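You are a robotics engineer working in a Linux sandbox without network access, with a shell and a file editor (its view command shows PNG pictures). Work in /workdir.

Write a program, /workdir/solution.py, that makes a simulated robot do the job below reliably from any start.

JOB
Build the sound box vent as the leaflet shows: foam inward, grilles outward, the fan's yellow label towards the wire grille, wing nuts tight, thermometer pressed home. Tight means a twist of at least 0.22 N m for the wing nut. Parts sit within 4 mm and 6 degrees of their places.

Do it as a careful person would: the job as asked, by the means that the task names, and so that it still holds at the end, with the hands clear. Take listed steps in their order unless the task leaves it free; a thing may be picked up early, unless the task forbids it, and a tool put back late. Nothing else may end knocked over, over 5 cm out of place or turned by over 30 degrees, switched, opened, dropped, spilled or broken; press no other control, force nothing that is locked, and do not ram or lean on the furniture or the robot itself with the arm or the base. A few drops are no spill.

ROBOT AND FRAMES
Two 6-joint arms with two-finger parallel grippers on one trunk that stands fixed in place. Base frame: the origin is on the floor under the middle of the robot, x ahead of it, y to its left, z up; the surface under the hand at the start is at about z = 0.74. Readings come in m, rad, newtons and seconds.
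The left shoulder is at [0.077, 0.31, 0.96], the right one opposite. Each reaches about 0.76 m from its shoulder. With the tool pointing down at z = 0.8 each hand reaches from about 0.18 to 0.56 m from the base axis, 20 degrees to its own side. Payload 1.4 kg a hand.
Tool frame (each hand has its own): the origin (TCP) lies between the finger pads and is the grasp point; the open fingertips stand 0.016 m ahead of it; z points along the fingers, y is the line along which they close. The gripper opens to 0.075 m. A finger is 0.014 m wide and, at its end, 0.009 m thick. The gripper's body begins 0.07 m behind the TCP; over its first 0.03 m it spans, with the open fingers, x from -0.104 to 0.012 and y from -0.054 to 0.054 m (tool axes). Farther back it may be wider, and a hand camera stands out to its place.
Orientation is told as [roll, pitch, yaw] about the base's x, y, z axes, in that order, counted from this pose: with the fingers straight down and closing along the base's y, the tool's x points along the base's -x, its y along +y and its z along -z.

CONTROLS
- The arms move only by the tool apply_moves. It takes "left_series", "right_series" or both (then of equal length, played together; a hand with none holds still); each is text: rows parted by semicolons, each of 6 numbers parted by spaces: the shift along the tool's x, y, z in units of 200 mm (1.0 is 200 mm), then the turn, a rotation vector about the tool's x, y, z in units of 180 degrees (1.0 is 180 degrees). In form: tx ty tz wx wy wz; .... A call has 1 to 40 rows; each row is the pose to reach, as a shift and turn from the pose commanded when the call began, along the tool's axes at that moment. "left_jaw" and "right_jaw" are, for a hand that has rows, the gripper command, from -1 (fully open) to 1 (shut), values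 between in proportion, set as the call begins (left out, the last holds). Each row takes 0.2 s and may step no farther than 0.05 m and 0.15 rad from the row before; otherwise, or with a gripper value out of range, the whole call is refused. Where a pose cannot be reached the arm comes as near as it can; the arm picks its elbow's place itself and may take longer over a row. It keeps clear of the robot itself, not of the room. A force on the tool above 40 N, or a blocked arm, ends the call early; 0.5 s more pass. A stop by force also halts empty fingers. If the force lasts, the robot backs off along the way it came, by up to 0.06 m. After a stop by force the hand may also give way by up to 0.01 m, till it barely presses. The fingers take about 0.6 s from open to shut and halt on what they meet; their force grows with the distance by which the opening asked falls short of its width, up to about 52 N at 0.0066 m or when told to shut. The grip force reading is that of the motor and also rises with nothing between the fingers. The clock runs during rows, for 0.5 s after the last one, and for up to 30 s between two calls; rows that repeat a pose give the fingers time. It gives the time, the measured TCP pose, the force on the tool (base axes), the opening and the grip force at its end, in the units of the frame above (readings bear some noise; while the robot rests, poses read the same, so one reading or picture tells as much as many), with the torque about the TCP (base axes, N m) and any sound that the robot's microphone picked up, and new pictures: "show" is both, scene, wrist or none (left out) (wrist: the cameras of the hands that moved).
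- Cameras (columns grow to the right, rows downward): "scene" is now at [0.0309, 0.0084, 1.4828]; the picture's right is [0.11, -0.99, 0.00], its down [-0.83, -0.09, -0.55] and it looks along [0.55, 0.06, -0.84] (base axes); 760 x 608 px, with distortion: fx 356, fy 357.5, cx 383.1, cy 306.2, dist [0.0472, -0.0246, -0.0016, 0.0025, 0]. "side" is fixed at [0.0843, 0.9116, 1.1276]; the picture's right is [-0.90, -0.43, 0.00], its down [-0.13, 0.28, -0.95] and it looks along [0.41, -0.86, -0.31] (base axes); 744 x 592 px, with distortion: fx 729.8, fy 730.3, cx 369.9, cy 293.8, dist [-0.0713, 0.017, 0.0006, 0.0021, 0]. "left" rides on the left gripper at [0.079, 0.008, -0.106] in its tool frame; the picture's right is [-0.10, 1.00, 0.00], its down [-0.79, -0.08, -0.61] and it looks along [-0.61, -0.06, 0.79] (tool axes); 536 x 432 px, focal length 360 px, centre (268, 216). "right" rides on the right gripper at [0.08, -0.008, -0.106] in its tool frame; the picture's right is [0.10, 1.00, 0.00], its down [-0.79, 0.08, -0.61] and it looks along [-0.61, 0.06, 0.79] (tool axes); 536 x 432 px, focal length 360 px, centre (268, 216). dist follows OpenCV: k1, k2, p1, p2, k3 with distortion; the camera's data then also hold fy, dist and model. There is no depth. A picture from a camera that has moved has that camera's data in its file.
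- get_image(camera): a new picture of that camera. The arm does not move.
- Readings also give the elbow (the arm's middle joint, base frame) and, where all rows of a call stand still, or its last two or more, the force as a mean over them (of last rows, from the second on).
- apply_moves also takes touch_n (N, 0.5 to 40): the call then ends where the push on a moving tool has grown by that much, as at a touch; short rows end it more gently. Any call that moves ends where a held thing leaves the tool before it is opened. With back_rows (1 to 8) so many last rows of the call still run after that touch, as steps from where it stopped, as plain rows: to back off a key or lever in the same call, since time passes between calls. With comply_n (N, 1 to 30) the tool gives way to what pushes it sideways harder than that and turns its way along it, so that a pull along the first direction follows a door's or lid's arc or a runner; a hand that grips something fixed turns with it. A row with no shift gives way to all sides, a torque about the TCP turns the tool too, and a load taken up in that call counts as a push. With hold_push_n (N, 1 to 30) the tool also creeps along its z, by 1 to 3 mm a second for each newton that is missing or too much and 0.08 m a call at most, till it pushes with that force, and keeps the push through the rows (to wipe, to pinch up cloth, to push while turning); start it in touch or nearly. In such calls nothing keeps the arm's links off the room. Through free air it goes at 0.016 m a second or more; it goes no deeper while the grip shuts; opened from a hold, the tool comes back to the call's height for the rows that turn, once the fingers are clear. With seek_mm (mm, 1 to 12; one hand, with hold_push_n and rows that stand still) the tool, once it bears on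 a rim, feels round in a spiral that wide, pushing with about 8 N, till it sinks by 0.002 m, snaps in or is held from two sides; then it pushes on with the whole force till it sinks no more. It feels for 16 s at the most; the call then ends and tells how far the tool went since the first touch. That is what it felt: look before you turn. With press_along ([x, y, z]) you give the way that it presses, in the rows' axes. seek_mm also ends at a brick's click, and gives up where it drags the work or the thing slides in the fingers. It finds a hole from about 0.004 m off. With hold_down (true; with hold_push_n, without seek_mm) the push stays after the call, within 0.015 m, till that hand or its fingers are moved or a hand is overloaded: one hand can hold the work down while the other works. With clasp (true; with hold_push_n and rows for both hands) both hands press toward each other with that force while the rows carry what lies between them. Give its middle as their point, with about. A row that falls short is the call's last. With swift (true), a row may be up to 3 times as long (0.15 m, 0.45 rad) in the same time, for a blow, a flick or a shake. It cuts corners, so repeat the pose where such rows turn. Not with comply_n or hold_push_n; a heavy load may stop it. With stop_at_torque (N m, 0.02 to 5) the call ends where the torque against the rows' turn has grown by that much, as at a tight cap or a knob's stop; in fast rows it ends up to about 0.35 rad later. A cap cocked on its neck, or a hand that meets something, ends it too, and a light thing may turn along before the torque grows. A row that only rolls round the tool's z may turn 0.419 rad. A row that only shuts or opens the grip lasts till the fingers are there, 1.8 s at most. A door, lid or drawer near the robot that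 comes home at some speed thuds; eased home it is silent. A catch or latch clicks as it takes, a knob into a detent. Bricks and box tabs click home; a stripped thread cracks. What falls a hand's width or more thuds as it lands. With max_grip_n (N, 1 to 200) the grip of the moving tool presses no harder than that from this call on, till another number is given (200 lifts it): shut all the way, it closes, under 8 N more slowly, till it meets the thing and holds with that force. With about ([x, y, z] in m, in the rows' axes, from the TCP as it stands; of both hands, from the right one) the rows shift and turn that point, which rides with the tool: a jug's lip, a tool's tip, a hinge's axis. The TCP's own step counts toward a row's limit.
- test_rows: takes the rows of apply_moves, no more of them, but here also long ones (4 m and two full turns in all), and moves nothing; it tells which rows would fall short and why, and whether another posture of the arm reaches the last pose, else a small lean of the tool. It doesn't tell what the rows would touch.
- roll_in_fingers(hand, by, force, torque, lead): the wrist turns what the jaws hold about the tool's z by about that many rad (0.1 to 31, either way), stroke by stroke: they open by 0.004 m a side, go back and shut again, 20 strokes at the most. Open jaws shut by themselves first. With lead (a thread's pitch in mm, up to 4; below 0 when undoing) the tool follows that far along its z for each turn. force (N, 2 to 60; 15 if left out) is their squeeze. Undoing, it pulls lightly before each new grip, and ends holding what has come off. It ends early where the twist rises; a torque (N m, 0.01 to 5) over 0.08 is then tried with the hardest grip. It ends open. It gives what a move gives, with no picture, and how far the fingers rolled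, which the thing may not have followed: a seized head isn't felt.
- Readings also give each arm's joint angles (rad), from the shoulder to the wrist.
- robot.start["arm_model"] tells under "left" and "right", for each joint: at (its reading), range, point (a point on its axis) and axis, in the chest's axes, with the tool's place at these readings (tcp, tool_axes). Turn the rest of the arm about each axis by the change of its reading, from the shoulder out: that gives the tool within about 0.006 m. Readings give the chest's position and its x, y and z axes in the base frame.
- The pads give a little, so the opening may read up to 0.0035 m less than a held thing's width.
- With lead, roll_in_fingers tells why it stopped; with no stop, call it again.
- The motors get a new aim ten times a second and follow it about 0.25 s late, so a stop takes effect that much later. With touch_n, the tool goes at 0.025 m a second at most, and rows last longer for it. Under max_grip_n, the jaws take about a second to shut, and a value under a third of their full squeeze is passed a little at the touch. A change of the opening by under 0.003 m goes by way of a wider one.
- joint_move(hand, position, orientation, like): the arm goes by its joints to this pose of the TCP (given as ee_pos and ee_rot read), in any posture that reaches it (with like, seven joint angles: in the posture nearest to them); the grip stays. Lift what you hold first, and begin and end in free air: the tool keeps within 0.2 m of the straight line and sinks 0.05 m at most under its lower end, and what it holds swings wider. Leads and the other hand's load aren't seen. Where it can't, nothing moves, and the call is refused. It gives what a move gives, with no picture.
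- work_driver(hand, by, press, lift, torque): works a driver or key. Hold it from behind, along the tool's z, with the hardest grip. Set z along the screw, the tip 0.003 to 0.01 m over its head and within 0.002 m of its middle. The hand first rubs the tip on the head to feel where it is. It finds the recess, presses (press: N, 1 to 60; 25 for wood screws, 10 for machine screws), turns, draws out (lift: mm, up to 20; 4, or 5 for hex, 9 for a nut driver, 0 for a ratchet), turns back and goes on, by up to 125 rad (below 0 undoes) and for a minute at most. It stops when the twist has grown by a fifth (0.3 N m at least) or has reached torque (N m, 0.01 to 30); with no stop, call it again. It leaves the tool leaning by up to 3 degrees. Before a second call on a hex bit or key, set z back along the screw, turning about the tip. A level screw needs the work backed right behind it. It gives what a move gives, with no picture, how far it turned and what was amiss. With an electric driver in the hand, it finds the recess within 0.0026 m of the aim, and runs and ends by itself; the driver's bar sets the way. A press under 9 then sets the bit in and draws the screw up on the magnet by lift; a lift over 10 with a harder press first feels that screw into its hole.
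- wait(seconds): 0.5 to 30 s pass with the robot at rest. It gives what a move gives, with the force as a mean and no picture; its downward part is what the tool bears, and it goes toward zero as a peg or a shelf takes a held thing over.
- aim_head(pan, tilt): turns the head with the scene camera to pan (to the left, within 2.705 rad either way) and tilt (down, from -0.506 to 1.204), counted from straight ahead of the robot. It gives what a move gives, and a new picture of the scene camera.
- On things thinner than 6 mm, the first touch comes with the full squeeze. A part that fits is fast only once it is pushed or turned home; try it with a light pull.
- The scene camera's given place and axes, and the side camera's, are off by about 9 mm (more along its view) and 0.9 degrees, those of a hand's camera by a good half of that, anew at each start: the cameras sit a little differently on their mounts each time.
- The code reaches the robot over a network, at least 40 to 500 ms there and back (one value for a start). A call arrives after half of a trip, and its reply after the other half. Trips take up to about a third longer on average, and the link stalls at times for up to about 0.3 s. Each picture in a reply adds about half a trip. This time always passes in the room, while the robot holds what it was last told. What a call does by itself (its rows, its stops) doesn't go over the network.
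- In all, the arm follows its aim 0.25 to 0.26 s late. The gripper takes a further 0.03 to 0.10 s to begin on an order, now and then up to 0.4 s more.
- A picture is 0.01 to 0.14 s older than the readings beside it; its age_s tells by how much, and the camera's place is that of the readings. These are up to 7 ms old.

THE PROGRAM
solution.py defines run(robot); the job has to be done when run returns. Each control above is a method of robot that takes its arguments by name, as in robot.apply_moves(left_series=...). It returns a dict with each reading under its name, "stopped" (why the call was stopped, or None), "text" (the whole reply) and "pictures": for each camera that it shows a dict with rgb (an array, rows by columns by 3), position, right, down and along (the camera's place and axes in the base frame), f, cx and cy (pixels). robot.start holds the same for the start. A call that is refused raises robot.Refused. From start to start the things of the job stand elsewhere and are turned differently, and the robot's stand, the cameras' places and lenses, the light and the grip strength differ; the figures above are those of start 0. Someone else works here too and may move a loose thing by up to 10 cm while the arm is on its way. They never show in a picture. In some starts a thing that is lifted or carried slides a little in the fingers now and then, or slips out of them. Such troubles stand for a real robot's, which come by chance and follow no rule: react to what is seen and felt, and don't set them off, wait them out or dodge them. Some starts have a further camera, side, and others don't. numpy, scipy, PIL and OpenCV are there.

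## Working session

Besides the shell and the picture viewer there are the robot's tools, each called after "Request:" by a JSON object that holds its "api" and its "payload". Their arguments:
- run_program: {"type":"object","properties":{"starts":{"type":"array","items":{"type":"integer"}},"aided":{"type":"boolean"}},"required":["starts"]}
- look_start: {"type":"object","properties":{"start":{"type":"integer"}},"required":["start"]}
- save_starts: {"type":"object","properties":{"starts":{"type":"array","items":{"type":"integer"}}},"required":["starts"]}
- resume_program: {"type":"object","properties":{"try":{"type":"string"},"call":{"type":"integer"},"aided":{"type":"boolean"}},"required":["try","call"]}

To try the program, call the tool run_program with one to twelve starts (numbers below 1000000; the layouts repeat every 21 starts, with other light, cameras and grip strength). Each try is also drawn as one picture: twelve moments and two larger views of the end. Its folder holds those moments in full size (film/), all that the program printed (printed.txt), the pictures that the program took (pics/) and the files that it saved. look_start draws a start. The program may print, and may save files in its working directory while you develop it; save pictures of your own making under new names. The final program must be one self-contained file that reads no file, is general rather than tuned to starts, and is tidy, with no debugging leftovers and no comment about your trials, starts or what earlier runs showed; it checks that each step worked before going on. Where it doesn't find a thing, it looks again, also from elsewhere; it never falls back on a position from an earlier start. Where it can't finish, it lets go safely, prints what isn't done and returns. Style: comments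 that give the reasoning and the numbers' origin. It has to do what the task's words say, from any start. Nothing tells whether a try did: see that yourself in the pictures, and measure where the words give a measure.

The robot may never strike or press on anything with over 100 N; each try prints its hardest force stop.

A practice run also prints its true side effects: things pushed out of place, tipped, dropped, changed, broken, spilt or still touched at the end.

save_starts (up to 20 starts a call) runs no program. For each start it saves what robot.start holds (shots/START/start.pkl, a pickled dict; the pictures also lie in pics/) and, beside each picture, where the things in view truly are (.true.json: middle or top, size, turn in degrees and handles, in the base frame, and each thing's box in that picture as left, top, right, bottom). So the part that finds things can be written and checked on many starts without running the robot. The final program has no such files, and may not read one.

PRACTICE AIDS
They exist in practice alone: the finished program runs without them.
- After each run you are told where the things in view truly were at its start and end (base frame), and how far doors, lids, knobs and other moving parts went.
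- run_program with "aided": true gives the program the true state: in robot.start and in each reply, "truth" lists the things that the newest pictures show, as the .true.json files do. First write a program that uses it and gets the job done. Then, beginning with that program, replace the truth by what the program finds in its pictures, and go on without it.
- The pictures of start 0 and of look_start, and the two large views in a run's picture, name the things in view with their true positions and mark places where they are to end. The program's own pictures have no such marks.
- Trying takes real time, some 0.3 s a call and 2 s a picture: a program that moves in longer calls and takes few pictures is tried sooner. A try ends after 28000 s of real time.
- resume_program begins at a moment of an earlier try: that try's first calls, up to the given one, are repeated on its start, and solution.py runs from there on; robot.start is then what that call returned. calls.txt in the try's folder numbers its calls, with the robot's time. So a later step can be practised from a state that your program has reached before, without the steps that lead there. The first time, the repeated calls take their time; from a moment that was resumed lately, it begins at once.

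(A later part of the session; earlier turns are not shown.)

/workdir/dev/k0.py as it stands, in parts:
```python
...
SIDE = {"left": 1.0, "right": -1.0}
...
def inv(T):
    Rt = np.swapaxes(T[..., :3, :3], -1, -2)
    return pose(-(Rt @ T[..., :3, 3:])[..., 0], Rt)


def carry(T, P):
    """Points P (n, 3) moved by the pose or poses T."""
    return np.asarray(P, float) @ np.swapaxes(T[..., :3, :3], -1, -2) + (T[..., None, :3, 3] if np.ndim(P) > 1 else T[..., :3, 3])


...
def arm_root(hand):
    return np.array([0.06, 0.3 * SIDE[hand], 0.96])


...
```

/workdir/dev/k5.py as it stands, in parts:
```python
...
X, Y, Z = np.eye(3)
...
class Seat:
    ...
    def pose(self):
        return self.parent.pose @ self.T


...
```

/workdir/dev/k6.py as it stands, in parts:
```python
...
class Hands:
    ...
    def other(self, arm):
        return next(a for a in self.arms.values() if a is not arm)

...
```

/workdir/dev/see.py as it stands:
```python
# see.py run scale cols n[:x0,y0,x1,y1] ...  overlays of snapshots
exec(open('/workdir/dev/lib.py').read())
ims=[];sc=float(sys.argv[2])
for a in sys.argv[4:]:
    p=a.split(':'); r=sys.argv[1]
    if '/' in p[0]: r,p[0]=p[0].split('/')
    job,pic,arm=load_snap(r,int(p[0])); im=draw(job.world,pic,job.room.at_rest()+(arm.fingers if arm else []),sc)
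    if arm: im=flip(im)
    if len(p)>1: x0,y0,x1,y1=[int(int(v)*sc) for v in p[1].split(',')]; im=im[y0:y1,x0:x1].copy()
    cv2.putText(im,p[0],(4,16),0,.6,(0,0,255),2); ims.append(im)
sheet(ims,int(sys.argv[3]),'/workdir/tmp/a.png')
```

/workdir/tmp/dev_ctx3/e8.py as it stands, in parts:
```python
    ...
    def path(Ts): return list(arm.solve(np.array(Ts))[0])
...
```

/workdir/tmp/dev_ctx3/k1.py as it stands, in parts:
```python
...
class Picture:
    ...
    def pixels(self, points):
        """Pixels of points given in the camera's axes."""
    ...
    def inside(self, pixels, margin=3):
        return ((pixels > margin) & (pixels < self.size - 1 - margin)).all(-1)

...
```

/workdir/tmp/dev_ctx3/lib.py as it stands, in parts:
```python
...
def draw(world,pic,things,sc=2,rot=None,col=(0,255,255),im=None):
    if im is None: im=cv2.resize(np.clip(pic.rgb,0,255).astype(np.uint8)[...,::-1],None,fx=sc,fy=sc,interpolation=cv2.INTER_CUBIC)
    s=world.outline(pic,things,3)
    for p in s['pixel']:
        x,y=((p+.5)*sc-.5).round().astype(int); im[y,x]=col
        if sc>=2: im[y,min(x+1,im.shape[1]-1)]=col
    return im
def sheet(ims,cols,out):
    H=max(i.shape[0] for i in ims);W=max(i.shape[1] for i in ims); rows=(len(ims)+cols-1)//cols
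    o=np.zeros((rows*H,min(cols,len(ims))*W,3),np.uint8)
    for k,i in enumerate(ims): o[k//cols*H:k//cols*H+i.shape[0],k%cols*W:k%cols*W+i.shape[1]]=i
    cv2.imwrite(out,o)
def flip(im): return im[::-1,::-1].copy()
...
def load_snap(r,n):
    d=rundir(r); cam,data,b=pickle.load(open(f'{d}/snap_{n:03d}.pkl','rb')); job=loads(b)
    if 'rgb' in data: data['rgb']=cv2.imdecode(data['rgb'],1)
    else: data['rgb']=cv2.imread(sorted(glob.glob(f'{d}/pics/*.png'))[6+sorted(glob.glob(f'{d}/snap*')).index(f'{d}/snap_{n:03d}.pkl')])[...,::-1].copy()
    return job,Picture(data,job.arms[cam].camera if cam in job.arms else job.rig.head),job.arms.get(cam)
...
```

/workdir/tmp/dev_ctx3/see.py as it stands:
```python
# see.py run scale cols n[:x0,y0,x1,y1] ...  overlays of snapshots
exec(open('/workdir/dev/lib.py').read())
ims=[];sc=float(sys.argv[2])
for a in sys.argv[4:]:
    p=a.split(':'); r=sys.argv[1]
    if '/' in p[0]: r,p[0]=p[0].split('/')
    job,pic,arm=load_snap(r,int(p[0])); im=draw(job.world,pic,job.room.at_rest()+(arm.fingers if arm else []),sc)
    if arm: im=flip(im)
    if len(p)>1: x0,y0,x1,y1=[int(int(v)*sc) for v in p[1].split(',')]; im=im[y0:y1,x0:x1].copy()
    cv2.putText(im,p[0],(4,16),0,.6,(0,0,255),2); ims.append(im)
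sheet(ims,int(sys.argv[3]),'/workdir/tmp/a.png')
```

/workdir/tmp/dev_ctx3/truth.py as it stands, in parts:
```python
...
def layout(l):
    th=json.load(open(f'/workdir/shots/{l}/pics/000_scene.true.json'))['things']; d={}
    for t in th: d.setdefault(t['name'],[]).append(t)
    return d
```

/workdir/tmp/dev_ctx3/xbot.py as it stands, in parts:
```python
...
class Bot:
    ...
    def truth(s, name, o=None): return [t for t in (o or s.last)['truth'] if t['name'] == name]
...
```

```bash
cd /workdir; cat dev/truth.py; grep -c . runs/020_start45/out.txt; grep "!!" runs/020_start45/out.txt | grep -v "torque grew" | cut -c1-150 | head; python - <<'E'
exec(open('/workdir/dev/lib.py').read()); exec(open('/workdir/dev/truth.py').read())
for l in range(21):
    D=layout(l)
    def f(t):
        c=np.array(t['centre']); r=min(np.linalg.norm(c[:2]-arm_root(h)[:2]) for h in SIDE); h='left' if c[1]>0 else 'right'
        az=math.degrees(math.atan2(*(c[:2]-arm_root(h)[:2])[::-1]))
        return '(%d,%d,%d y%d t%d r%d)'%(*(c*1e3),t['yaw'],t['tilt'],r*1e3)
    print(l,'floor',f(D['vent floor'][0]),'lid',f(D['vent lid'][0]),'B',*[f(t) for t in D['foam baffle']],'F',f(D['cooling fan'][0]))
E
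```

```text
import json
def layout(l):
    th=json.load(open(f'/workdir/shots/{l}/pics/000_scene.true.json'))['things']; d={}
    for t in th: d.setdefault(t['name'],[]).append(t)
    return d
706
   !! 60 stopped stopped in row 8 (left hand): the held thing left the tool; the commanded pose is now the measured one
   !! 98 stopped stopped in row 2 (left hand): it sank and bears again, or is held from two sides; the commanded pose is now the measured one
   !! 138 stopped stopped in row 2 (left hand): it sank and bears again, or is held from two sides; the commanded pose is now the measured one
   !! 149 stopped stopped in row 2 (left hand): it sank and bears again, or is held from two sides; the commanded pose is now the measured one
   !! 179 stopped stopped in row 2 (left hand): it sank and bears again, or is held from two sides; the commanded pose is now the measured one
   !! 255 heard thud
   !! 301 stopped stopped in row 2 (left hand): it sank and bears again, or is held from two sides; the commanded pose is now the measured one
   !! 449 heard thud
   !! 579 left hand out of reach, approached as far as the arm can row 26 (row 26: the arm can't take that pose from this posture; short by 0.01 m and
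   !! 648 stopped stopped in row 2 (right hand): it sank and bears again, or is held from two sides; the commanded pose is now the measured one
0 floor (369,-12,807 y-93 t0 r422) lid (605,-3,755 y92 t0 r620) B (350,269,797 y1 t0 r291) (703,308,788 y3 t0 r643) (416,515,788 y-68 t0 r415) F (611,-365,818 y33 t0 r554)
1 floor (434,50,807 y-88 t0 r449) lid (640,50,755 y-90 t0 r631) B (448,343,797 y-7 t0 r390) (552,331,797 y-7 t0 r492) (595,533,788 y147 t0 r583) F (580,-194,818 y165 t0 r530)
2 floor (385,-100,807 y-90 t0 r381) lid (585,-98,755 y-93 t0 r562) B (518,386,788 y-151 t0 r466) (653,120,788 y93 t0 r619) (322,86,788 y1 t0 r338) F (509,-355,818 y28 t0 r452)
3 floor (385,100,807 y-90 t0 r381) lid (590,100,755 y-90 t0 r566) B (374,359,797 y0 t0 r319) (479,359,797 y0 t0 r423) (371,603,788 y18 t0 r434) F (439,-204,818 y-77 t0 r390)
4 floor (471,109,807 y-86 t0 r453) lid (671,107,755 y-89 t0 r640) B (468,379,797 y1 t0 r415) (572,603,788 y20 t0 r594) (678,383,797 y1 t0 r623) F (592,-201,818 y-151 t0 r541)
5 floor (433,-10,807 y-86 t0 r472) lid (661,7,755 y-87 t0 r668) B (378,477,788 y-40 t0 r363) (568,272,797 y1 t0 r508) (645,472,788 y84 t0 r609) F (523,-412,818 y86 t0 r476)
6 floor (461,33,807 y-90 t0 r481) lid (707,44,755 y-94 t0 r695) B (457,323,797 y-1 t0 r397) (433,516,788 y-34 t0 r431) (621,557,788 y16 t0 r617) F (570,-203,818 y113 t0 r519)
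7 floor (495,-28,807 y-90 t0 r513) lid (698,-47,755 y-86 t0 r686) B (656,424,788 y8 t0 r608) (435,438,788 y168 t0 r399) (790,237,788 y150 t0 r732) F (568,-386,818 y11 t0 r515)
8 floor (484,-36,807 y-90 t0 r499) lid (699,-58,755 y-96 t0 r683) B (373,241,788 y115 t0 r318) (568,224,797 y1 t0 r513) (783,193,788 y-102 t0 r730) F (535,-297,818 y-91 t0 r475)
9 floor (377,-87,807 y-81 t0 r381) lid (590,-50,755 y-90 t0 r586) B (344,268,797 y-1 t0 r285) (675,266,750 y89 t90 r615) (554,266,797 y-1 t0 r495) F (470,-463,818 y-116 t0 r441)
10 floor (408,112,807 y-92 t0 r395) lid (660,121,755 y-90 t0 r626) B (405,382,797 y0 t0 r354) (431,572,788 y-13 t0 r460) (781,354,788 y19 t0 r723) F (547,-162,818 y10 t0 r506)
11 floor (443,62,807 y-92 t0 r450) lid (636,105,755 y-89 t0 r608) B (435,383,797 y-1 t0 r384) (579,577,788 y48 t0 r588) (645,378,797 y-1 t0 r590) F (368,-255,818 y-167 t0 r311)
12 floor (456,-28,807 y-90 t0 r480) lid (691,-3,755 y-87 t0 r697) B (467,292,797 y2 t0 r407) (572,295,797 y2 t0 r512) (504,492,788 y-69 t0 r483) F (431,-265,752 y91 t90 r372)
13 floor (374,-63,807 y-83 t0 r393) lid (587,-55,755 y-92 t0 r581) B (343,229,797 y0 t0 r291) (448,230,797 y0 t0 r394) (373,434,788 y-8 t0 r340) F (548,-375,818 y-6 t0 r493)
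14 floor (354,-87,807 y-91 t0 r363) lid (624,-60,755 y-90 t0 r612) B (329,408,788 y-5 t0 r289) (500,223,797 y-1 t0 r446) (531,414,788 y-25 t0 r484) F (493,-426,818 y-47 t0 r450)
15 floor (376,-26,807 y-92 t0 r418) lid (590,0,755 y-90 t0 r609) B (342,325,797 y2 t0 r283) (686,307,788 y175 t0 r626) (657,243,788 y91 t0 r599) F (449,-264,818 y122 t0 r390)
16 floor (435,50,807 y-90 t0 r450) lid (640,50,755 y-90 t0 r631) B (495,511,788 y-176 t0 r483) (546,318,797 y3 t0 r486) (612,525,788 y-131 t0 r596) F (509,-180,818 y124 t0 r464)
17 floor (373,-6,807 y-92 t0 r429) lid (590,0,755 y-90 t0 r609) B (355,282,797 y0 t0 r295) (567,497,788 y87 t0 r543) (446,186,788 y-6 t0 r402) F (488,-395,818 y143 t0 r438)
18 floor (480,-92,807 y-84 t0 r468) lid (707,-105,755 y-91 t0 r675) B (362,139,788 y-88 t0 r342) (567,184,797 y-2 t0 r520) (612,410,788 y-88 t0 r562) F (616,-328,818 y-103 t0 r556)
19 floor (461,94,807 y93 t0 r450) lid (705,120,755 y-92 t0 r669) B (442,400,797 y1 t0 r394) (521,605,788 y24 t0 r552) (778,342,788 y64 t0 r719) F (603,-208,818 y6 t0 r550)
20 floor (475,-88,807 y-93 t0 r466) lid (692,-80,755 y-91 t0 r669) B (458,219,797 y-2 t0 r406) (484,437,788 y-96 t0 r445) (724,413,788 y103 t0 r673) F (640,-372,818 y-101 t0 r584)
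```

```bash
cd /workdir; export OMP_NUM_THREADS=1 OPENBLAS_NUM_THREADS=1; for l in 7 8 19 9; do grep -E "why|no way" tmp/mock_$l.txt | head -4 | cut -c1-200; done; cat tmp/w1.py; ls shots/7/pics; python - <<'E'
import cv2,numpy as np
ims=[cv2.imread(f'/workdir/shots/{l}/pics/000_scene.png')[120:440,120:640] for l in (7,8,19,9,12,6)]
cv2.imwrite('/workdir/tmp/a.png',np.vstack([np.hstack(ims[:3]),np.hstack(ims[3:])]))
E
```

```text
   why baffle [0.79 0.24 0.75] [[14, 0], [0, 0]]
   why baffle [ 0.38 -0.08  0.76] [[57, 40], [89, 54]]
   why baffle [ 0.38 -0.08  0.76] [[57, 40], [89, 54]]
7 floR bafL bafL fanR filL louL louR griL walL walL walL lidR lidR bufR bufR bufR bufR bufR nutR nutR nutR nutR nutL theR [(3, 'no way for the baffle')] calls 310 rows 3802 cpu 32
   why baffle [0.78 0.19 0.75] [[8, 0], [0, 0]]
   why baffle [ 0.38 -0.08  0.76] [[55, 38], [92, 57]]
   why baffle [ 0.38 -0.08  0.76] [[55, 38], [92, 57]]
   why thermometer [ 0.75 -0.25  0.76] [[0, 0], [175, 0]]
   why baffle [0.78 0.34 0.75] [[18, 0], [0, 0]]
   why baffle [0.36 0.14 0.76] [[98, 59], [65, 31]]
   why baffle [0.36 0.14 0.76] [[98, 59], [65, 31]]
   why thermometer [ 0.73 -0.24  0.76] [[0, 0], [213, 0]]
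   why baffle [0.64 0.27 0.75] [[51, 0], [0, 0]]
   why baffle [ 0.36 -0.09  0.76] [[93, 56], [94, 52]]
   why baffle [ 0.36 -0.09  0.76] [[93, 56], [94, 52]]
9 bafL bafL fanR filL louL griL griR walL walL walR bufR bufR bufR bufR nutR nutR nutR nutR nutL theR [(4, 'no way for the baffle'), (12, 'the lid cannot be drawn nearer')] calls 267 rows 3254 cpu 33
import sys; sys.argv=['m','1']
exec(open('/workdir/dev/mock.py').read()); R.n=R.rows=0
job=upto(13,11); th=job.room.things['wall'][1]; rs=job.rests(th); P=Planner(job.room,th); A=job.arms['left']
goal=min(job.seats("wall",0)+job.seats("wall",1),key=lambda s:-s.pose[0,3])
c0=np.isfinite(P.costs(A,None,True)); cg=[np.isfinite(P.costs(a,goal,True)) for a in P.arms]
print(len(rs),c0.sum(),[c.sum() for c in cg]); print([(P.ways.pose[g,:3,3]*1e3,P.ways.pose[g,:3,2],P.ways.pose[g,1,1]) for g in np.flatnonzero(cg[0])])
import collections; C=collections.defaultdict(list)
for s in rs:
    c=[np.isfinite(P.costs(a,s,True)) for a in P.arms]
    C[tuple((s.pose[:3,3]*1e3).round())].append('%d:%d/%d,%d'%(round(yaw_of(s.pose)/DEG),(c[0]&c0).sum(),(c[0]&cg[0]).sum(),(c[1]&cg[1]).sum()))
for k,v in C.items(): print(*k,*v)
000_left.json
000_left.png
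000_left.true.json
000_right.json
000_right.png
000_right.true.json
000_scene.json
000_scene.png
000_scene.true.json
000_side.json
000_side.png
000_side.true.json
```

View /workdir/tmp/a.png

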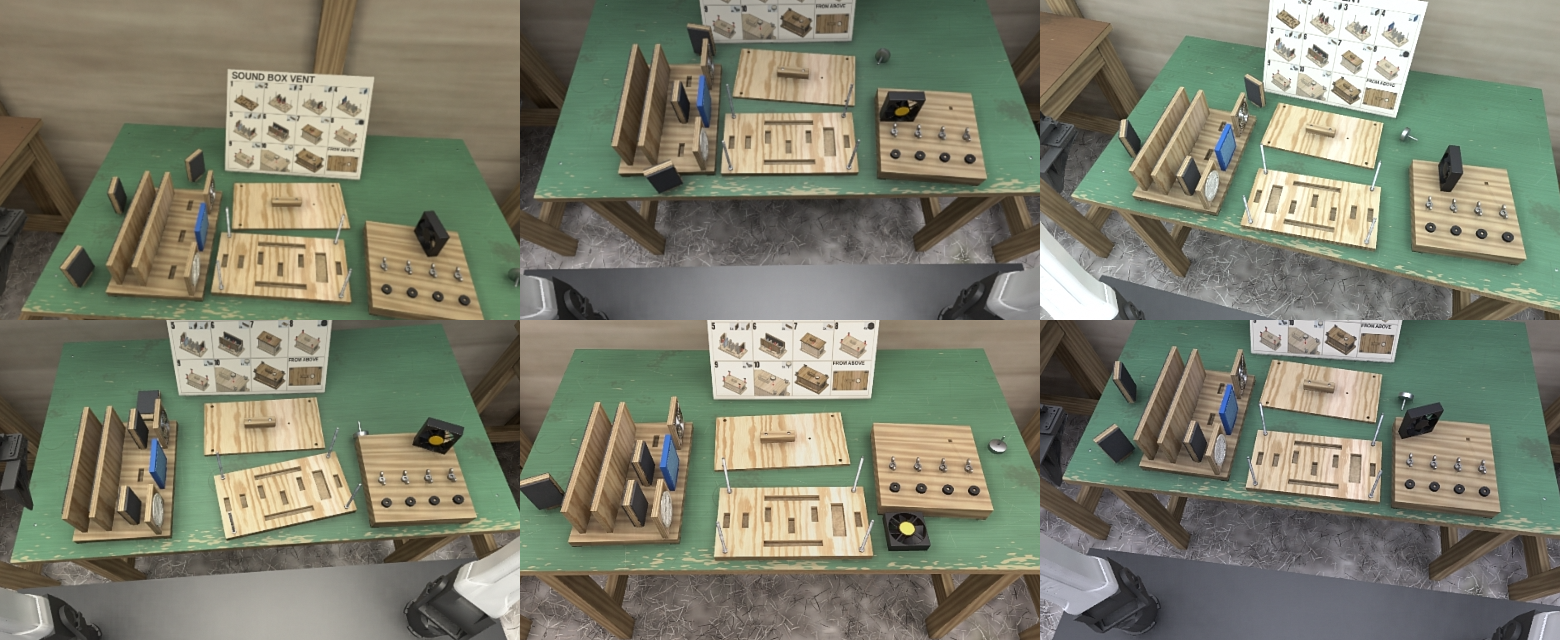

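```bash
cd /workdir; export OMP_NUM_THREADS=1; ls runs/020_start45/film runs/018_start24/film | head -40; cat tmp/d9.py; python - <<'E'
import cv2,numpy as np,glob
fs=sorted(glob.glob('/workdir/runs/018_start24/film/*'))
print(cv2.imread(fs[0]).shape)
E
```

```text
runs/018_start24/film:
00_0s.png
01_7s.png
02_36s.png
03_48s.png
04_67s.png
05_79s.png
06_94s.png
07_123s.png
08_137s.png
09_155s.png
10_176s.png
11_188s.png

runs/020_start45/film:
00_0s.png
01_71s.png
02_126s.png
03_271s.png
04_433s.png
05_661s.png
06_852s.png
07_1051s.png
08_1189s.png
09_1491s.png
10_1817s.png
11_1927s.png
exec(open('/workdir/dev/lib.py').read())
class R:
    def __init__(s,l): s.start=pickle.load(open(f'/workdir/shots/{l}/start.pkl','rb'))
_s=say
def say(*a):
    if a[1] in('thermometer',): _s(*a)
ims=[]
for r in sys.argv[2:]:
    f=sorted(glob.glob(f'runs/{r}/pics/*scene.png'))[1]; d=json.load(open(f[:-3]+'json')); d['rgb']=cv2.imread(f)[...,::-1].copy()
    job=Job(R(0)); job.rig.head.read=camera_pose(d); pic=Picture(d,job.rig.head)
    for a in job.arms.values(): a.update({a.name+'_ee_pos':park_pose(a.name)[:3,3],a.name+'_ee_rot':Rotation.from_matrix(park_pose(a.name)[:3,:3]@DOWN).as_euler('xyz'),a.name+'_grip_width':.075,a.name+'_wrist_force':0})
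    job.room.survey(pic); th=job.room.things['thermometer'][0]; x,y=(pic.project(middle(th))*3).astype(int)
    ims.append(np.pad(draw(job.world,pic,[th],3),((90,90),(90,90),(0,0)))[y:y+180,x:x+180])
sheet(ims,6,f'tmp/a{sys.argv[1]}.png')
(400, 640, 3)
```

View /workdir/runs/020_start45/film.png

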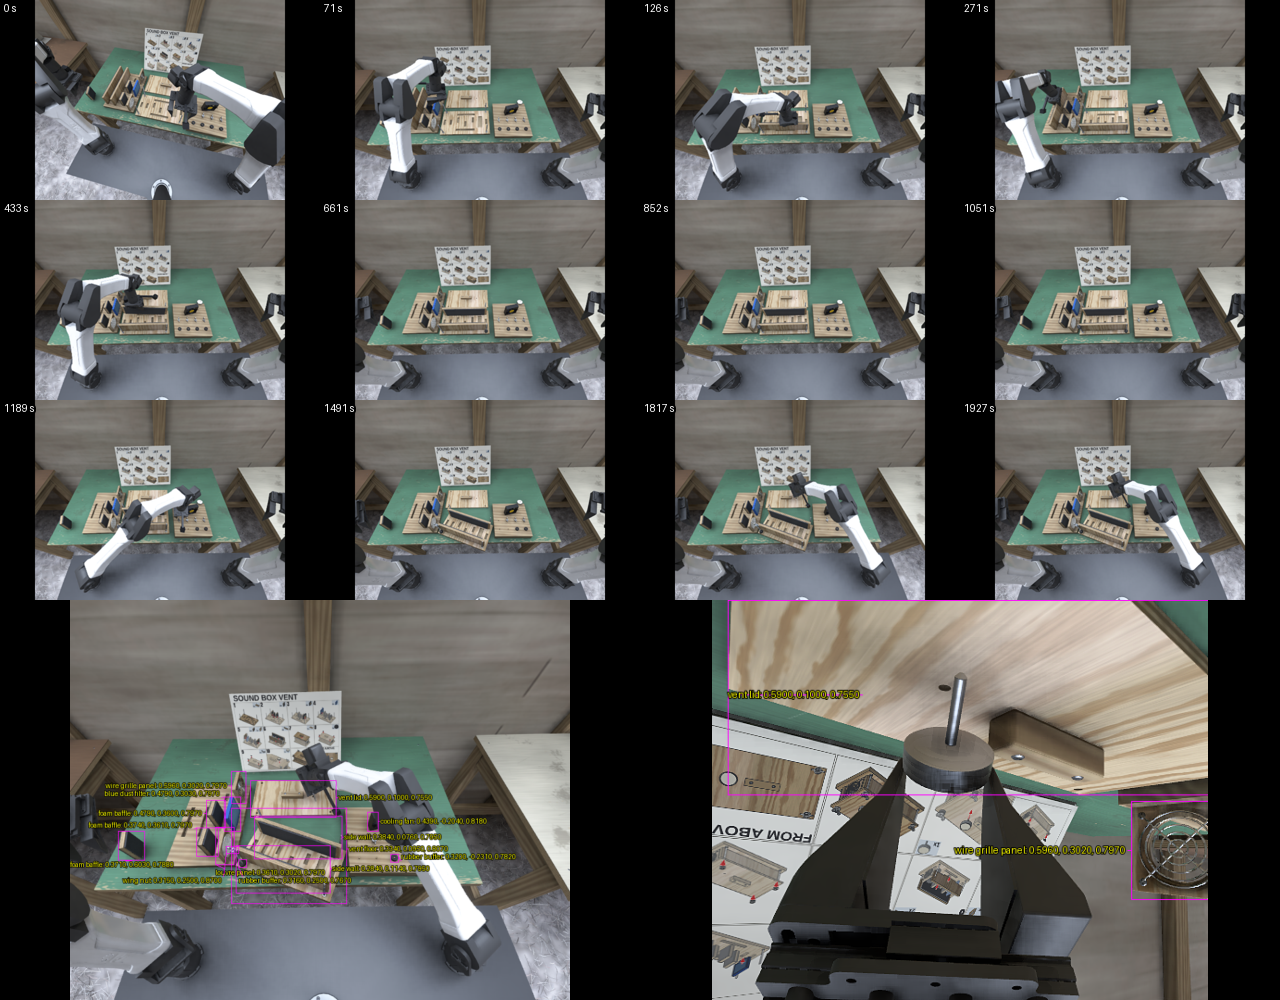

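```bash
cd /workdir; export OMP_NUM_THREADS=1; cat > tmp/c1.py <<'E'
exec(open('/workdir/dev/lib.py').read())
ims=[]
for r in ('020_start55','018_start24','018_start34','016_start24','017_start24'):
  for f in sorted(glob.glob(f'runs/{r}/snap*')):
    n=int(f[-7:-4])
    try: job,pic,arm=load_snap(r,n)
    except Exception as e: continue
    if not arm: continue
    o=job.other(arm); X=carry(inv(pic.camera.pose),o.camera.pose[:3,3])
    if 0.05<X[2]<0.45 and pic.inside(pic.pixels(X),40):
        print(r,n,X)
        im=draw(job.world,pic,[o.camera,o.hand]+o.fingers,1.5); ims.append(flip(im))
sheet(ims[::max(1,len(ims)//4)][:4],2,'tmp/a.png')
E
python tmp/c1.py
```

```text
020_start55 112 [-0.    0.06  0.23]
```

View /workdir/tmp/a.png

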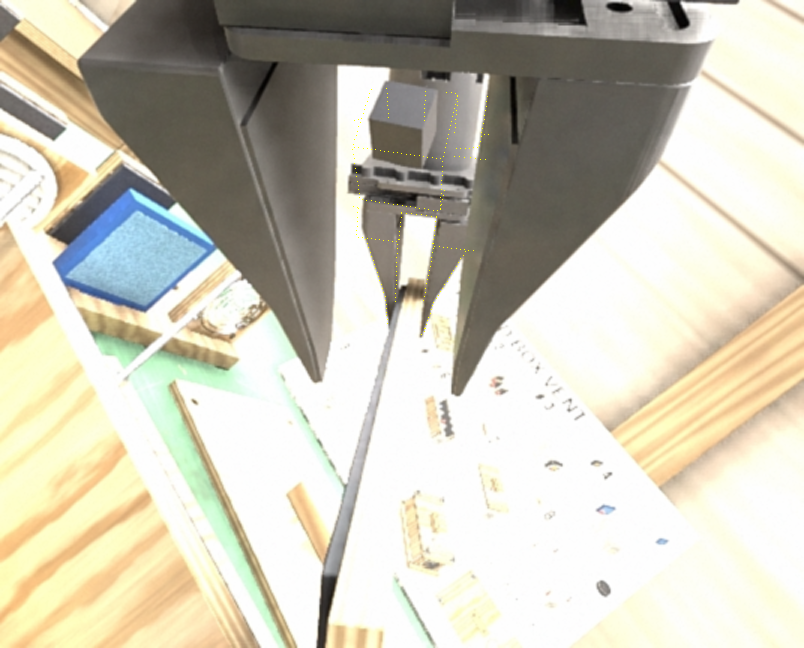

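```bash
cd /workdir; export OMP_NUM_THREADS=1; cat > tmp/s1.py <<'E'
import pickle,glob,numpy as np,os
for d in sorted(glob.glob('runs/0*')):
    f=d+'/log.pkl'
    if not os.path.exists(f): continue
    try: L=pickle.load(open(f,'rb'))
    except Exception as e: print(d,e); continue
    grips=0; out=[]; held={}; T=0
    for e in L:
        if len(e)==4: n,name,k,o=e
        else: name,k,o=e; n=0
        if not isinstance(k,dict) or not isinstance(o,dict): continue
        for h in('left','right'):
            if k.get(h+'_jaw')==1 and h not in held and o.get(h+'_grip_width',0)>0.005 and 'max_grip_n' in k: held[h]=(o['t'],np.array(o[h+'_ee_pos']),o[h+'_grip_width']); grips+=1
            elif h in held and k.get(h+'_jaw',1)<1: T+=o['t']-held[h][0]; del held[h]
            if h in held and 'left the tool' in str(o.get('stopped')):
                out.append((n,round(o['t']-held[h][0],1),np.round((o[h+'_ee_pos']-held[h][1])*1e3),held[h][2])); del held[h]
    if grips: print(d,grips,round(T),out)
E
python tmp/s1.py; grep -h "confirm" runs/01[4-8]*/out.txt runs/020*/out.txt | awk '{print}' | wc -l; cat runs/020_start45/calls.txt | sed -n 52,64p | cut -c1-200
```

```text
runs/014_start49 1 6 []
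runs/016_start24 20 701 []
runs/016_start34 9 413 [(79, 4.6, array([  57., -117.,  142.]), 0.02)]
runs/018_start24 1 62 []
runs/018_start34 1 66 []
runs/020_start45 12 718 [(60, 3.9, array([ -2., -53.,  46.]), 0.0162)]
runs/020_start55 2 162 []
313
52 162.6 s get_image
53 165.3 s apply_moves
54 166.4 s apply_moves
55 168.1 s apply_moves
56 169.3 s apply_moves
57 170.4 s apply_moves
58 171.9 s apply_moves
59 173.4 s apply_moves
60 175.8 s apply_moves
61 177.1 s apply_moves
62 178.8 s apply_moves
63 182.3 s apply_moves
64 182.5 s get_image
```

```bash
cd /workdir; grep -E "^==|TROUBLE|plan|down|sought|lies|truth|width" runs/020_start45/out.txt | sed -n 1,62p | cut -c1-175; echo; grep -E "^==|TROUBLE|plan|down|sought|lies|truth|width|meeting" runs/020_start55/out.txt | cut -c1-175 | head -30
```

```text
== step 0  call 0 cpu 1.18 t 0
== step 1  call 4 cpu 55.59 t 7.30
== step 2  call 13 cpu 65.16 t 70.40
== step 3 (0) call 13 cpu 65.20 t 70.40
  plan wall ((left [0.0 2.2 75.0] [0.1 0.0 -1.0] 1)) 2.47 2 0
   width 0.0159 0.0164 grip off [-0.5 -0.5 0.7] [0.1 -0.1 -0.0]
   down 7.80 [-2.8 -1.0 8.2] [-0.0 0.4 -0.1] [0.8 0.0 4.2]
   down 3.25 [-3.7 0.1 5.4] [0.0 2.1 0.1] [0.6 -0.2 -0.8]
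   down 1.14 [-0.5 0.6 1.2] [0.2 0.1 0.0] [2.3 -1.3 -0.1]
   lies [-0.1 0.0 -0.6] [-0.0 0.3 0.2]
   truth wall [331.0 100.0 795.0] -90.00 0 belief off [2.7 1.8 1.0]
== step 4 (1) call 50 cpu 73.09 t 151.60
  plan wall ((left [0.0 2.2 75.0] [0.1 0.0 -1.0] 2) (left [48.0 2.2 75.0] [0.1 0.0 -1.0] 1)) 5.53 4 0
   width 0.0162 0.0164 grip off [-2.2 -0.1 -0.6] [-0.1 -0.4 0.1]
  TROUBLE stopped in row 8 (left hand): the held thing left the tool; the commanded pose is now the measured one 60
   truth wall [478.0 481.0 797.0] 0 10 belief off [-5.7 23.9 -9.6]
  plan wall ((left [12.0 2.2 75.0] [0.0 0.0 -1.0] 1)) 3.52 2 0
  TROUBLE out of reach 66
   truth wall [478.0 481.0 797.0] 0 10 belief off [0.5 22.5 -9.1]
  plan wall ((left [0.0 2.2 75.0] [0.1 0.0 -1.0] 2) (left [60.0 2.2 75.0] [0.1 0.0 -1.0] 1)) 6.72 5 0
   width 0.016 0.0164 grip off [0.3 0.0 1.1] [0.0 0.1 0.2]
   down 11.52 [1.5 0.3 12.2] [0.3 -0.7 -0.0] [-3.4 -0.9 5.6]
   down 5.42 [1.9 1.5 7.3] [0.2 -1.8 0.1] [4.0 -0.2 3.8]
   down -0.79 [9.0 0.2 1.1] [0.2 -1.8 0.5] [-4.3 -0.4 0.0]
   lies [0.1 0.5 0.2] [-0.5 0.1 0.4]
   truth wall [479.0 420.0 797.0] 0 0 belief off [5.6 5.0 0.4]
  plan wall ((left [12.0 2.2 75.0] [0.0 0.0 -1.0] 1)) 3.51 2 0
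   width 0.0161 0.0164 grip off [-0.9 -0.6 -0.2] [-0.0 -0.2 0.1]
   down 5.76 [-3.1 -1.8 7.1] [-0.3 1.3 0.1] [-3.5 2.6 1.3]
   down 4.19 [-5.2 0.6 6.4] [0.1 2.2 -0.2] [-0.9 0.6 1.9]
   down 6.47 [-5.9 -1.6 9.4] [-0.5 2.8 -0.2] [-4.4 2.9 2.2]
   down 4.81 [-6.8 -1.3 8.2] [-0.3 3.3 0.5] [0.2 0.6 0.6]
   down 5.69 [-7.9 -1.8 8.1] [-0.0 2.3 -0.3] [-4.5 3.1 1.9]
  TROUBLE the wall does not go home 152
  plan wall ((left [12.9 2.2 76.5] [0.0 0.0 -1.0] 1)) 3.03 2 0
   down 4.22 [-6.9 -1.0 6.5] [-0.1 2.2 -0.2] [-2.8 2.2 1.1]
   down 2.94 [-4.1 -0.4 5.0] [0.1 2.0 0.3] [0.0 0.5 2.0]
   down 7.28 [-2.9 -1.4 7.5] [-0.1 0.2 0.1] [-3.5 3.3 1.8]
   down 4.21 [-2.9 -0.5 6.1] [-0.0 1.8 0.6] [-0.3 -0.2 -0.4]
   down 4.79 [-7.9 -0.9 7.1] [-0.0 2.2 0.1] [-4.0 3.0 0.8]
  TROUBLE the wall does not go home 194
  plan wall ((left [13.0 2.2 76.5] [-0.0 0.0 -1.0] 1)) 2.65 2 0
   down 2.38 [-5.2 -2.1 4.1] [-0.3 1.6 -0.2] [-3.2 1.2 -0.8]
   lies [-0.1 -0.1 -1.1] [-0.0 0.3 0.1]
   truth wall [440.0 103.0 795.0] 90.00 0 belief off [5.8 1.8 0.4]
== step 5  call 214 cpu 136.21 t 512.80
   truth lid [590.0 100.0 755.0] -90.00 0 belief off [6.5 3.0 -0.9]
  plan lid ((left [-3.0 0.0 28.0] [0.5 0.0 -0.8] 1)) 3.31 2 0
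  plan lid ((left [-3.0 0.0 28.0] [0.5 0.0 -0.8] 1)) 3.31 2 0
  TROUBLE out of reach 218
   truth lid [590.0 100.0 755.0] -90.00 0 belief off [7.2 2.6 -0.9]
  TROUBLE no way to bring the lid 222
   truth lid [590.0 100.0 755.0] -90.00 0 belief off [7.6 2.9 -0.8]
  TROUBLE no way to bring the lid 226
== FAILED 5 no way to bring the lid
== step 6 (0) call 226 cpu 155.36 t 567.60
  plan buffer ((right [0.8 -2.2 18.8] [-0.1 0.3 -1.0] 3)) 3.70 2 0
   width 0.0208 0.022 grip off [0.1 1.0 -0.2] [-0.2 0.0 0.4]
   down 20.48 [0.3 -0.8 20.5] [-0.1 0.1 0.1] [-0.7 -0.6 11.9]
   sought 21.45 [-1.6 -1.2 21.4] [2.9 1.8 -1.0] [-0.2 -0.4 2.7]
   down 9.83 [-1.3 -0.5 9.8] [0.0 -0.0 0.2] [-0.8 -0.7 1.1]
   down -4.07 [-1.3 -0.4 -4.1] [0.0 -0.0 0.3] [0.0 0.9 1.0]

== step 0  call 0 cpu 1.13 t 0
== step 1  call 4 cpu 38.00 t 5.40
== step 2  call 13 cpu 45.91 t 65.00
== step 3 (0) call 13 cpu 45.95 t 65.00
  plan wall ((left [0.0 2.2 75.0] [0.3 0.0 -1.0] 1)) 2.55 2 0
   width 0.0159 0.0164 grip off [-1.6 -0.4 -0.6] [0.0 -0.1 0.3]
   down 10.07 [-2.7 -0.4 10.2] [0.5 0.1 0.1] [0.9 -3.0 3.8]
   down 7.19 [-2.3 0.5 8.9] [0.1 1.7 0.1] [-0.2 -0.2 1.4]
   down 12.00 [2.0 4.6 11.2] [1.0 -0.8 0.3] [1.0 -3.4 2.7]
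   down 5.64 [-3.3 -1.2 7.4] [0.2 1.7 0.1] [-0.6 0.1 1.8]
   down 10.59 [3.3 4.8 9.8] [1.0 -0.8 0.2] [1.1 -2.4 1.9]
  TROUBLE the wall does not go home 62
  plan wall ((left [2.4 2.3 75.6] [0.3 -0.0 -1.0] 1)) 2.19 2 0
   down 9.35 [-2.0 0.2 9.5] [0.4 0.1 0.3] [1.1 -2.6 2.5]
   down 4.26 [-3.6 0.7 6.1] [0.0 1.8 0.2] [-1.2 1.6 0.5]
   down 0.67 [-1.1 -0.2 0.9] [0.4 0.2 0.2] [2.1 -3.2 -0.5]
   lies [-0.1 0.1 -0.6] [0.1 0.5 -0.2]
   truth wall [321.0 -70.0 795.0] -83.00 0 belief off [7.8 2.7 1.2]
== step 4 (1) call 93 cpu 60.47 t 243.20
  TROUBLE no way to bring the wall 93
   truth wall [448.0 345.0 797.0] 0 0 belief off [4.7 4.4 0.1]
  TROUBLE no way to bring the wall 96
   truth wall [448.0 345.0 797.0] 0 0 belief off [4.2 4.3 0.1]
  meeting left [0.0 1.0 0.0 0.1 0.0 -1.0] [0.0 1.0 0.0 0.5 0.0 -0.8] [441.4 -100.0 903.1] 0.50 [-30.3 16.4 108.3 2.6 -4.9 72.3] [60.0 -0.7 133.7 13.7 -54.5 6.2]
   width 0.0159 0.0164 grip off [1.0 0.1 -0.7] [0.0 0.1 -0.1]
  TROUBLE the hands do not find each other 112
== FAILED 4 the hands do not find each other
```

```bash
cd /workdir; export OMP_NUM_THREADS=1; sed -n '410,421p;531,547p;614,636p' runs/020_start45/out.txt | cut -c1-160 | grep -v "@"; python dev/see.py 020_start45 2 3 454:150,130,400,330 461:150,130,400,330 581:150,130,400,330 587:150,130,400,330 633:150,130,400,330 640:150,130,400,330
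```

```text
  plan nut ((left [-2.3 0.0 18.8] [0.3 0.0 -1.0] 9)) 4.28 2 0
   loosened after 0.48 0.48
   glance left 0.34 0.48 [1.6 -0.4 4.1] [-0.1 -0.0 0.1]
   confirm nut 1 0.37 1299.71 0.72 [0.1 0.0 0.0] [-0.1 -0.0 0.1]
   confirm nut 4 0.38 1302.22 0.72 [-0.3 -0.0 0.5] [-0.5 -0.2 0.1]
   width 0.0132 0.014 grip off [0.9 -0.1 -0.2] [0.1 0.0 -0.0]
   loosened after 0.45 0.45
   glance left 0.46 0.45 [2.4 0.8 -4.9] [0.6 0.5 -0.1]
   confirm nut 1 0.46 1661.00 0.53 [1.2 0.1 0.8] [0.1 -0.8 -0.0]
   confirm nut 4 0.48 1637.01 0.53 [1.4 0.3 0.6] [0.2 -0.9 -0.6]
  plan nut ((left [-8.5 0.0 18.8] [0.6 0.0 -0.8] 10)) 6.24 2 0
   !! 579 left hand out of reach, approached as far as the arm can row 26 (row 26: the arm can't take that pose from this posture; short by 0.01 m and 0.017 rad
   glance left 0.47 0.63 [4.3 -2.8 2.0] [-0.5 0.5 0.4]
   confirm nut 1 0 0 0 [0.0 0.0 0.0] [0.0 0.0 0.0]
   confirm nut 4 0 0 0 [0.0 0.0 0.0] [0.0 0.0 0.0]
  TROUBLE the nut is not where it was 581
   loosened after 0.49 0.49
   glance right 0.49 0.49 [-0.4 1.2 -1.2] [0.1 -0.2 0.1]
   find nut False 1.96 (0.45 1498.34 745.77) (2.46 2.29 0.62 0.70) 7921 [388.6 -174.6 786.1] [0.0 0.0 1.0] -0.06889
   truth nut [315.0 250.0 870.0] 71.00 0 belief off [73.6 -424.6 -83.9]
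  plan nut ((left [-8.5 0.0 18.8] [0.6 0.0 -0.8] 10)) 7.35 2 0
   glance left 0.38 0.61 [4.8 0.4 3.2] [-0.4 0.3 0.4]
   confirm nut 1 0.41 1407.01 0.50 [-0.5 0.5 0.1] [-0.0 -0.0 -0.4]
   confirm nut 4 0.42 1420.73 0.49 [-1.5 0.6 0.6] [-0.2 0.1 -0.5]
   loosened after 0.48 0.51
   glance right 0.56 0.48 [2.9 2.5 -2.9] [-0.2 1.0 0.2]
   find thermometer False 2.16 (0.40 8930.57 3843.12) (2.66 2.15 1.79 1.64) 8521 [529.7 -287.8 772.5] [0.0 0.1 1.0] 33.07
  plan thermometer ((right [0.0 -7.1 14.0] [-0.0 0.6 -0.8] 3)) 8.86 7 -36.00
   glance right 0.41 0.53 [-3.0 -3.3 -2.0] [0.4 -0.6 -0.2]
   confirm thermometer 1 0.54 6377.37 0.80 [-1.2 -0.8 -2.7] [5.8 3.9 -0.4]
   confirm thermometer 4 0.54 6368.85 0.81 [-1.2 -0.7 -2.7] [5.7 3.9 -1.3]
   width 0.0372 0.0395 grip off [-0.5 -2.3 -1.9] [0.3 -0.0 -0.4]
   loosened after 0.45 0.45
   glance right 0.45 0.45 [0.2 -0.3 2.0] [-0.4 0.8 -0.5]
   confirm thermometer 1 0.19 4759.89 0.82 [-0.5 -7.8 -1.5] [-7.6 2.7 -0.2]
   confirm thermometer 4 0.19 4707.32 0.83 [-0.5 -7.8 -1.6] [-8.1 3.7 -0.4]
  TROUBLE the thermometer does not show in the fingers 640
  plan thermometer ((right [-0.0 -7.9 15.8] [0.0 0.6 -0.8] 2)) 3.46 2 0
   glance right 0.38 0.57 [1.0 -2.1 2.1] [0.2 -0.1 -0.3]
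   confirm thermometer 1 0.34 4958.46 0.87 [0.2 -2.7 -3.0] [-2.8 0.8 -0.2]
   confirm thermometer 4 0.29 3489.77 0.92 [-0.3 1.1 -1.1] [-13.3 0.7 -0.1]
   down 24.03 [0.2 4.7 24.0] [1.3 0.1 0.0] [0.0 -0.4 2.5]
   !! 648 stopped stopped in row 2 (right hand): it sank and bears again, or is held from two sides; the commanded pose is now the measured oneTraceback (most recent call last):
  File "/workdir/dev/see.py", line 7, in <module>
    job,pic,arm=load_snap(r,int(p[0])); im=draw(job.world,pic,job.room.at_rest()+(arm.fingers if arm else []),sc)
                ~~~~~~~~~^^^^^^^^^^^^^
  File "<string>", line 67, in load_snap
FileNotFoundError: [Errno 2] No such file or directory: '/workdir/runs/020_start45/snap_454.pkl'
```

View /workdir/tmp/a.png

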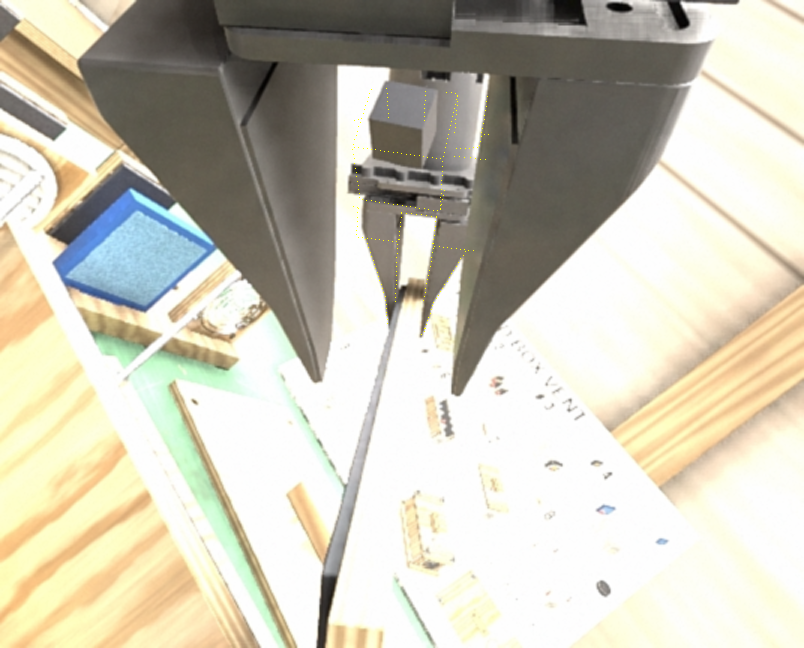

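```bash
cd /workdir; export OMP_NUM_THREADS=1; ls runs/020_start45 | grep snap | awk -F'[_.]' '$2>451{printf $2" "}'; N=($(ls runs/020_start45 | grep snap | awk -F'[_.]' '$2>451{print $2}')); python dev/see.py 020_start45 2 3 ${N[0]}:140,90,400,320 461:140,90,400,320 587:140,90,400,320 $(ls runs/020_start45 | grep snap | awk -F'[_.]' '$2>628 && $2<640{print $2}' | tail -1):140,90,400,320 640:140,90,400,320 $(ls runs/020_start45 | grep snap | awk -F'[_.]' '$2>640{print $2}' | head -1):140,90,400,320
```

```text
453 461 464 469 472 477 480 578 581 584 587 592 595 599 602 607 610 614 617 622 625 629 631 640 643 653 658 661 666 669 674 
```

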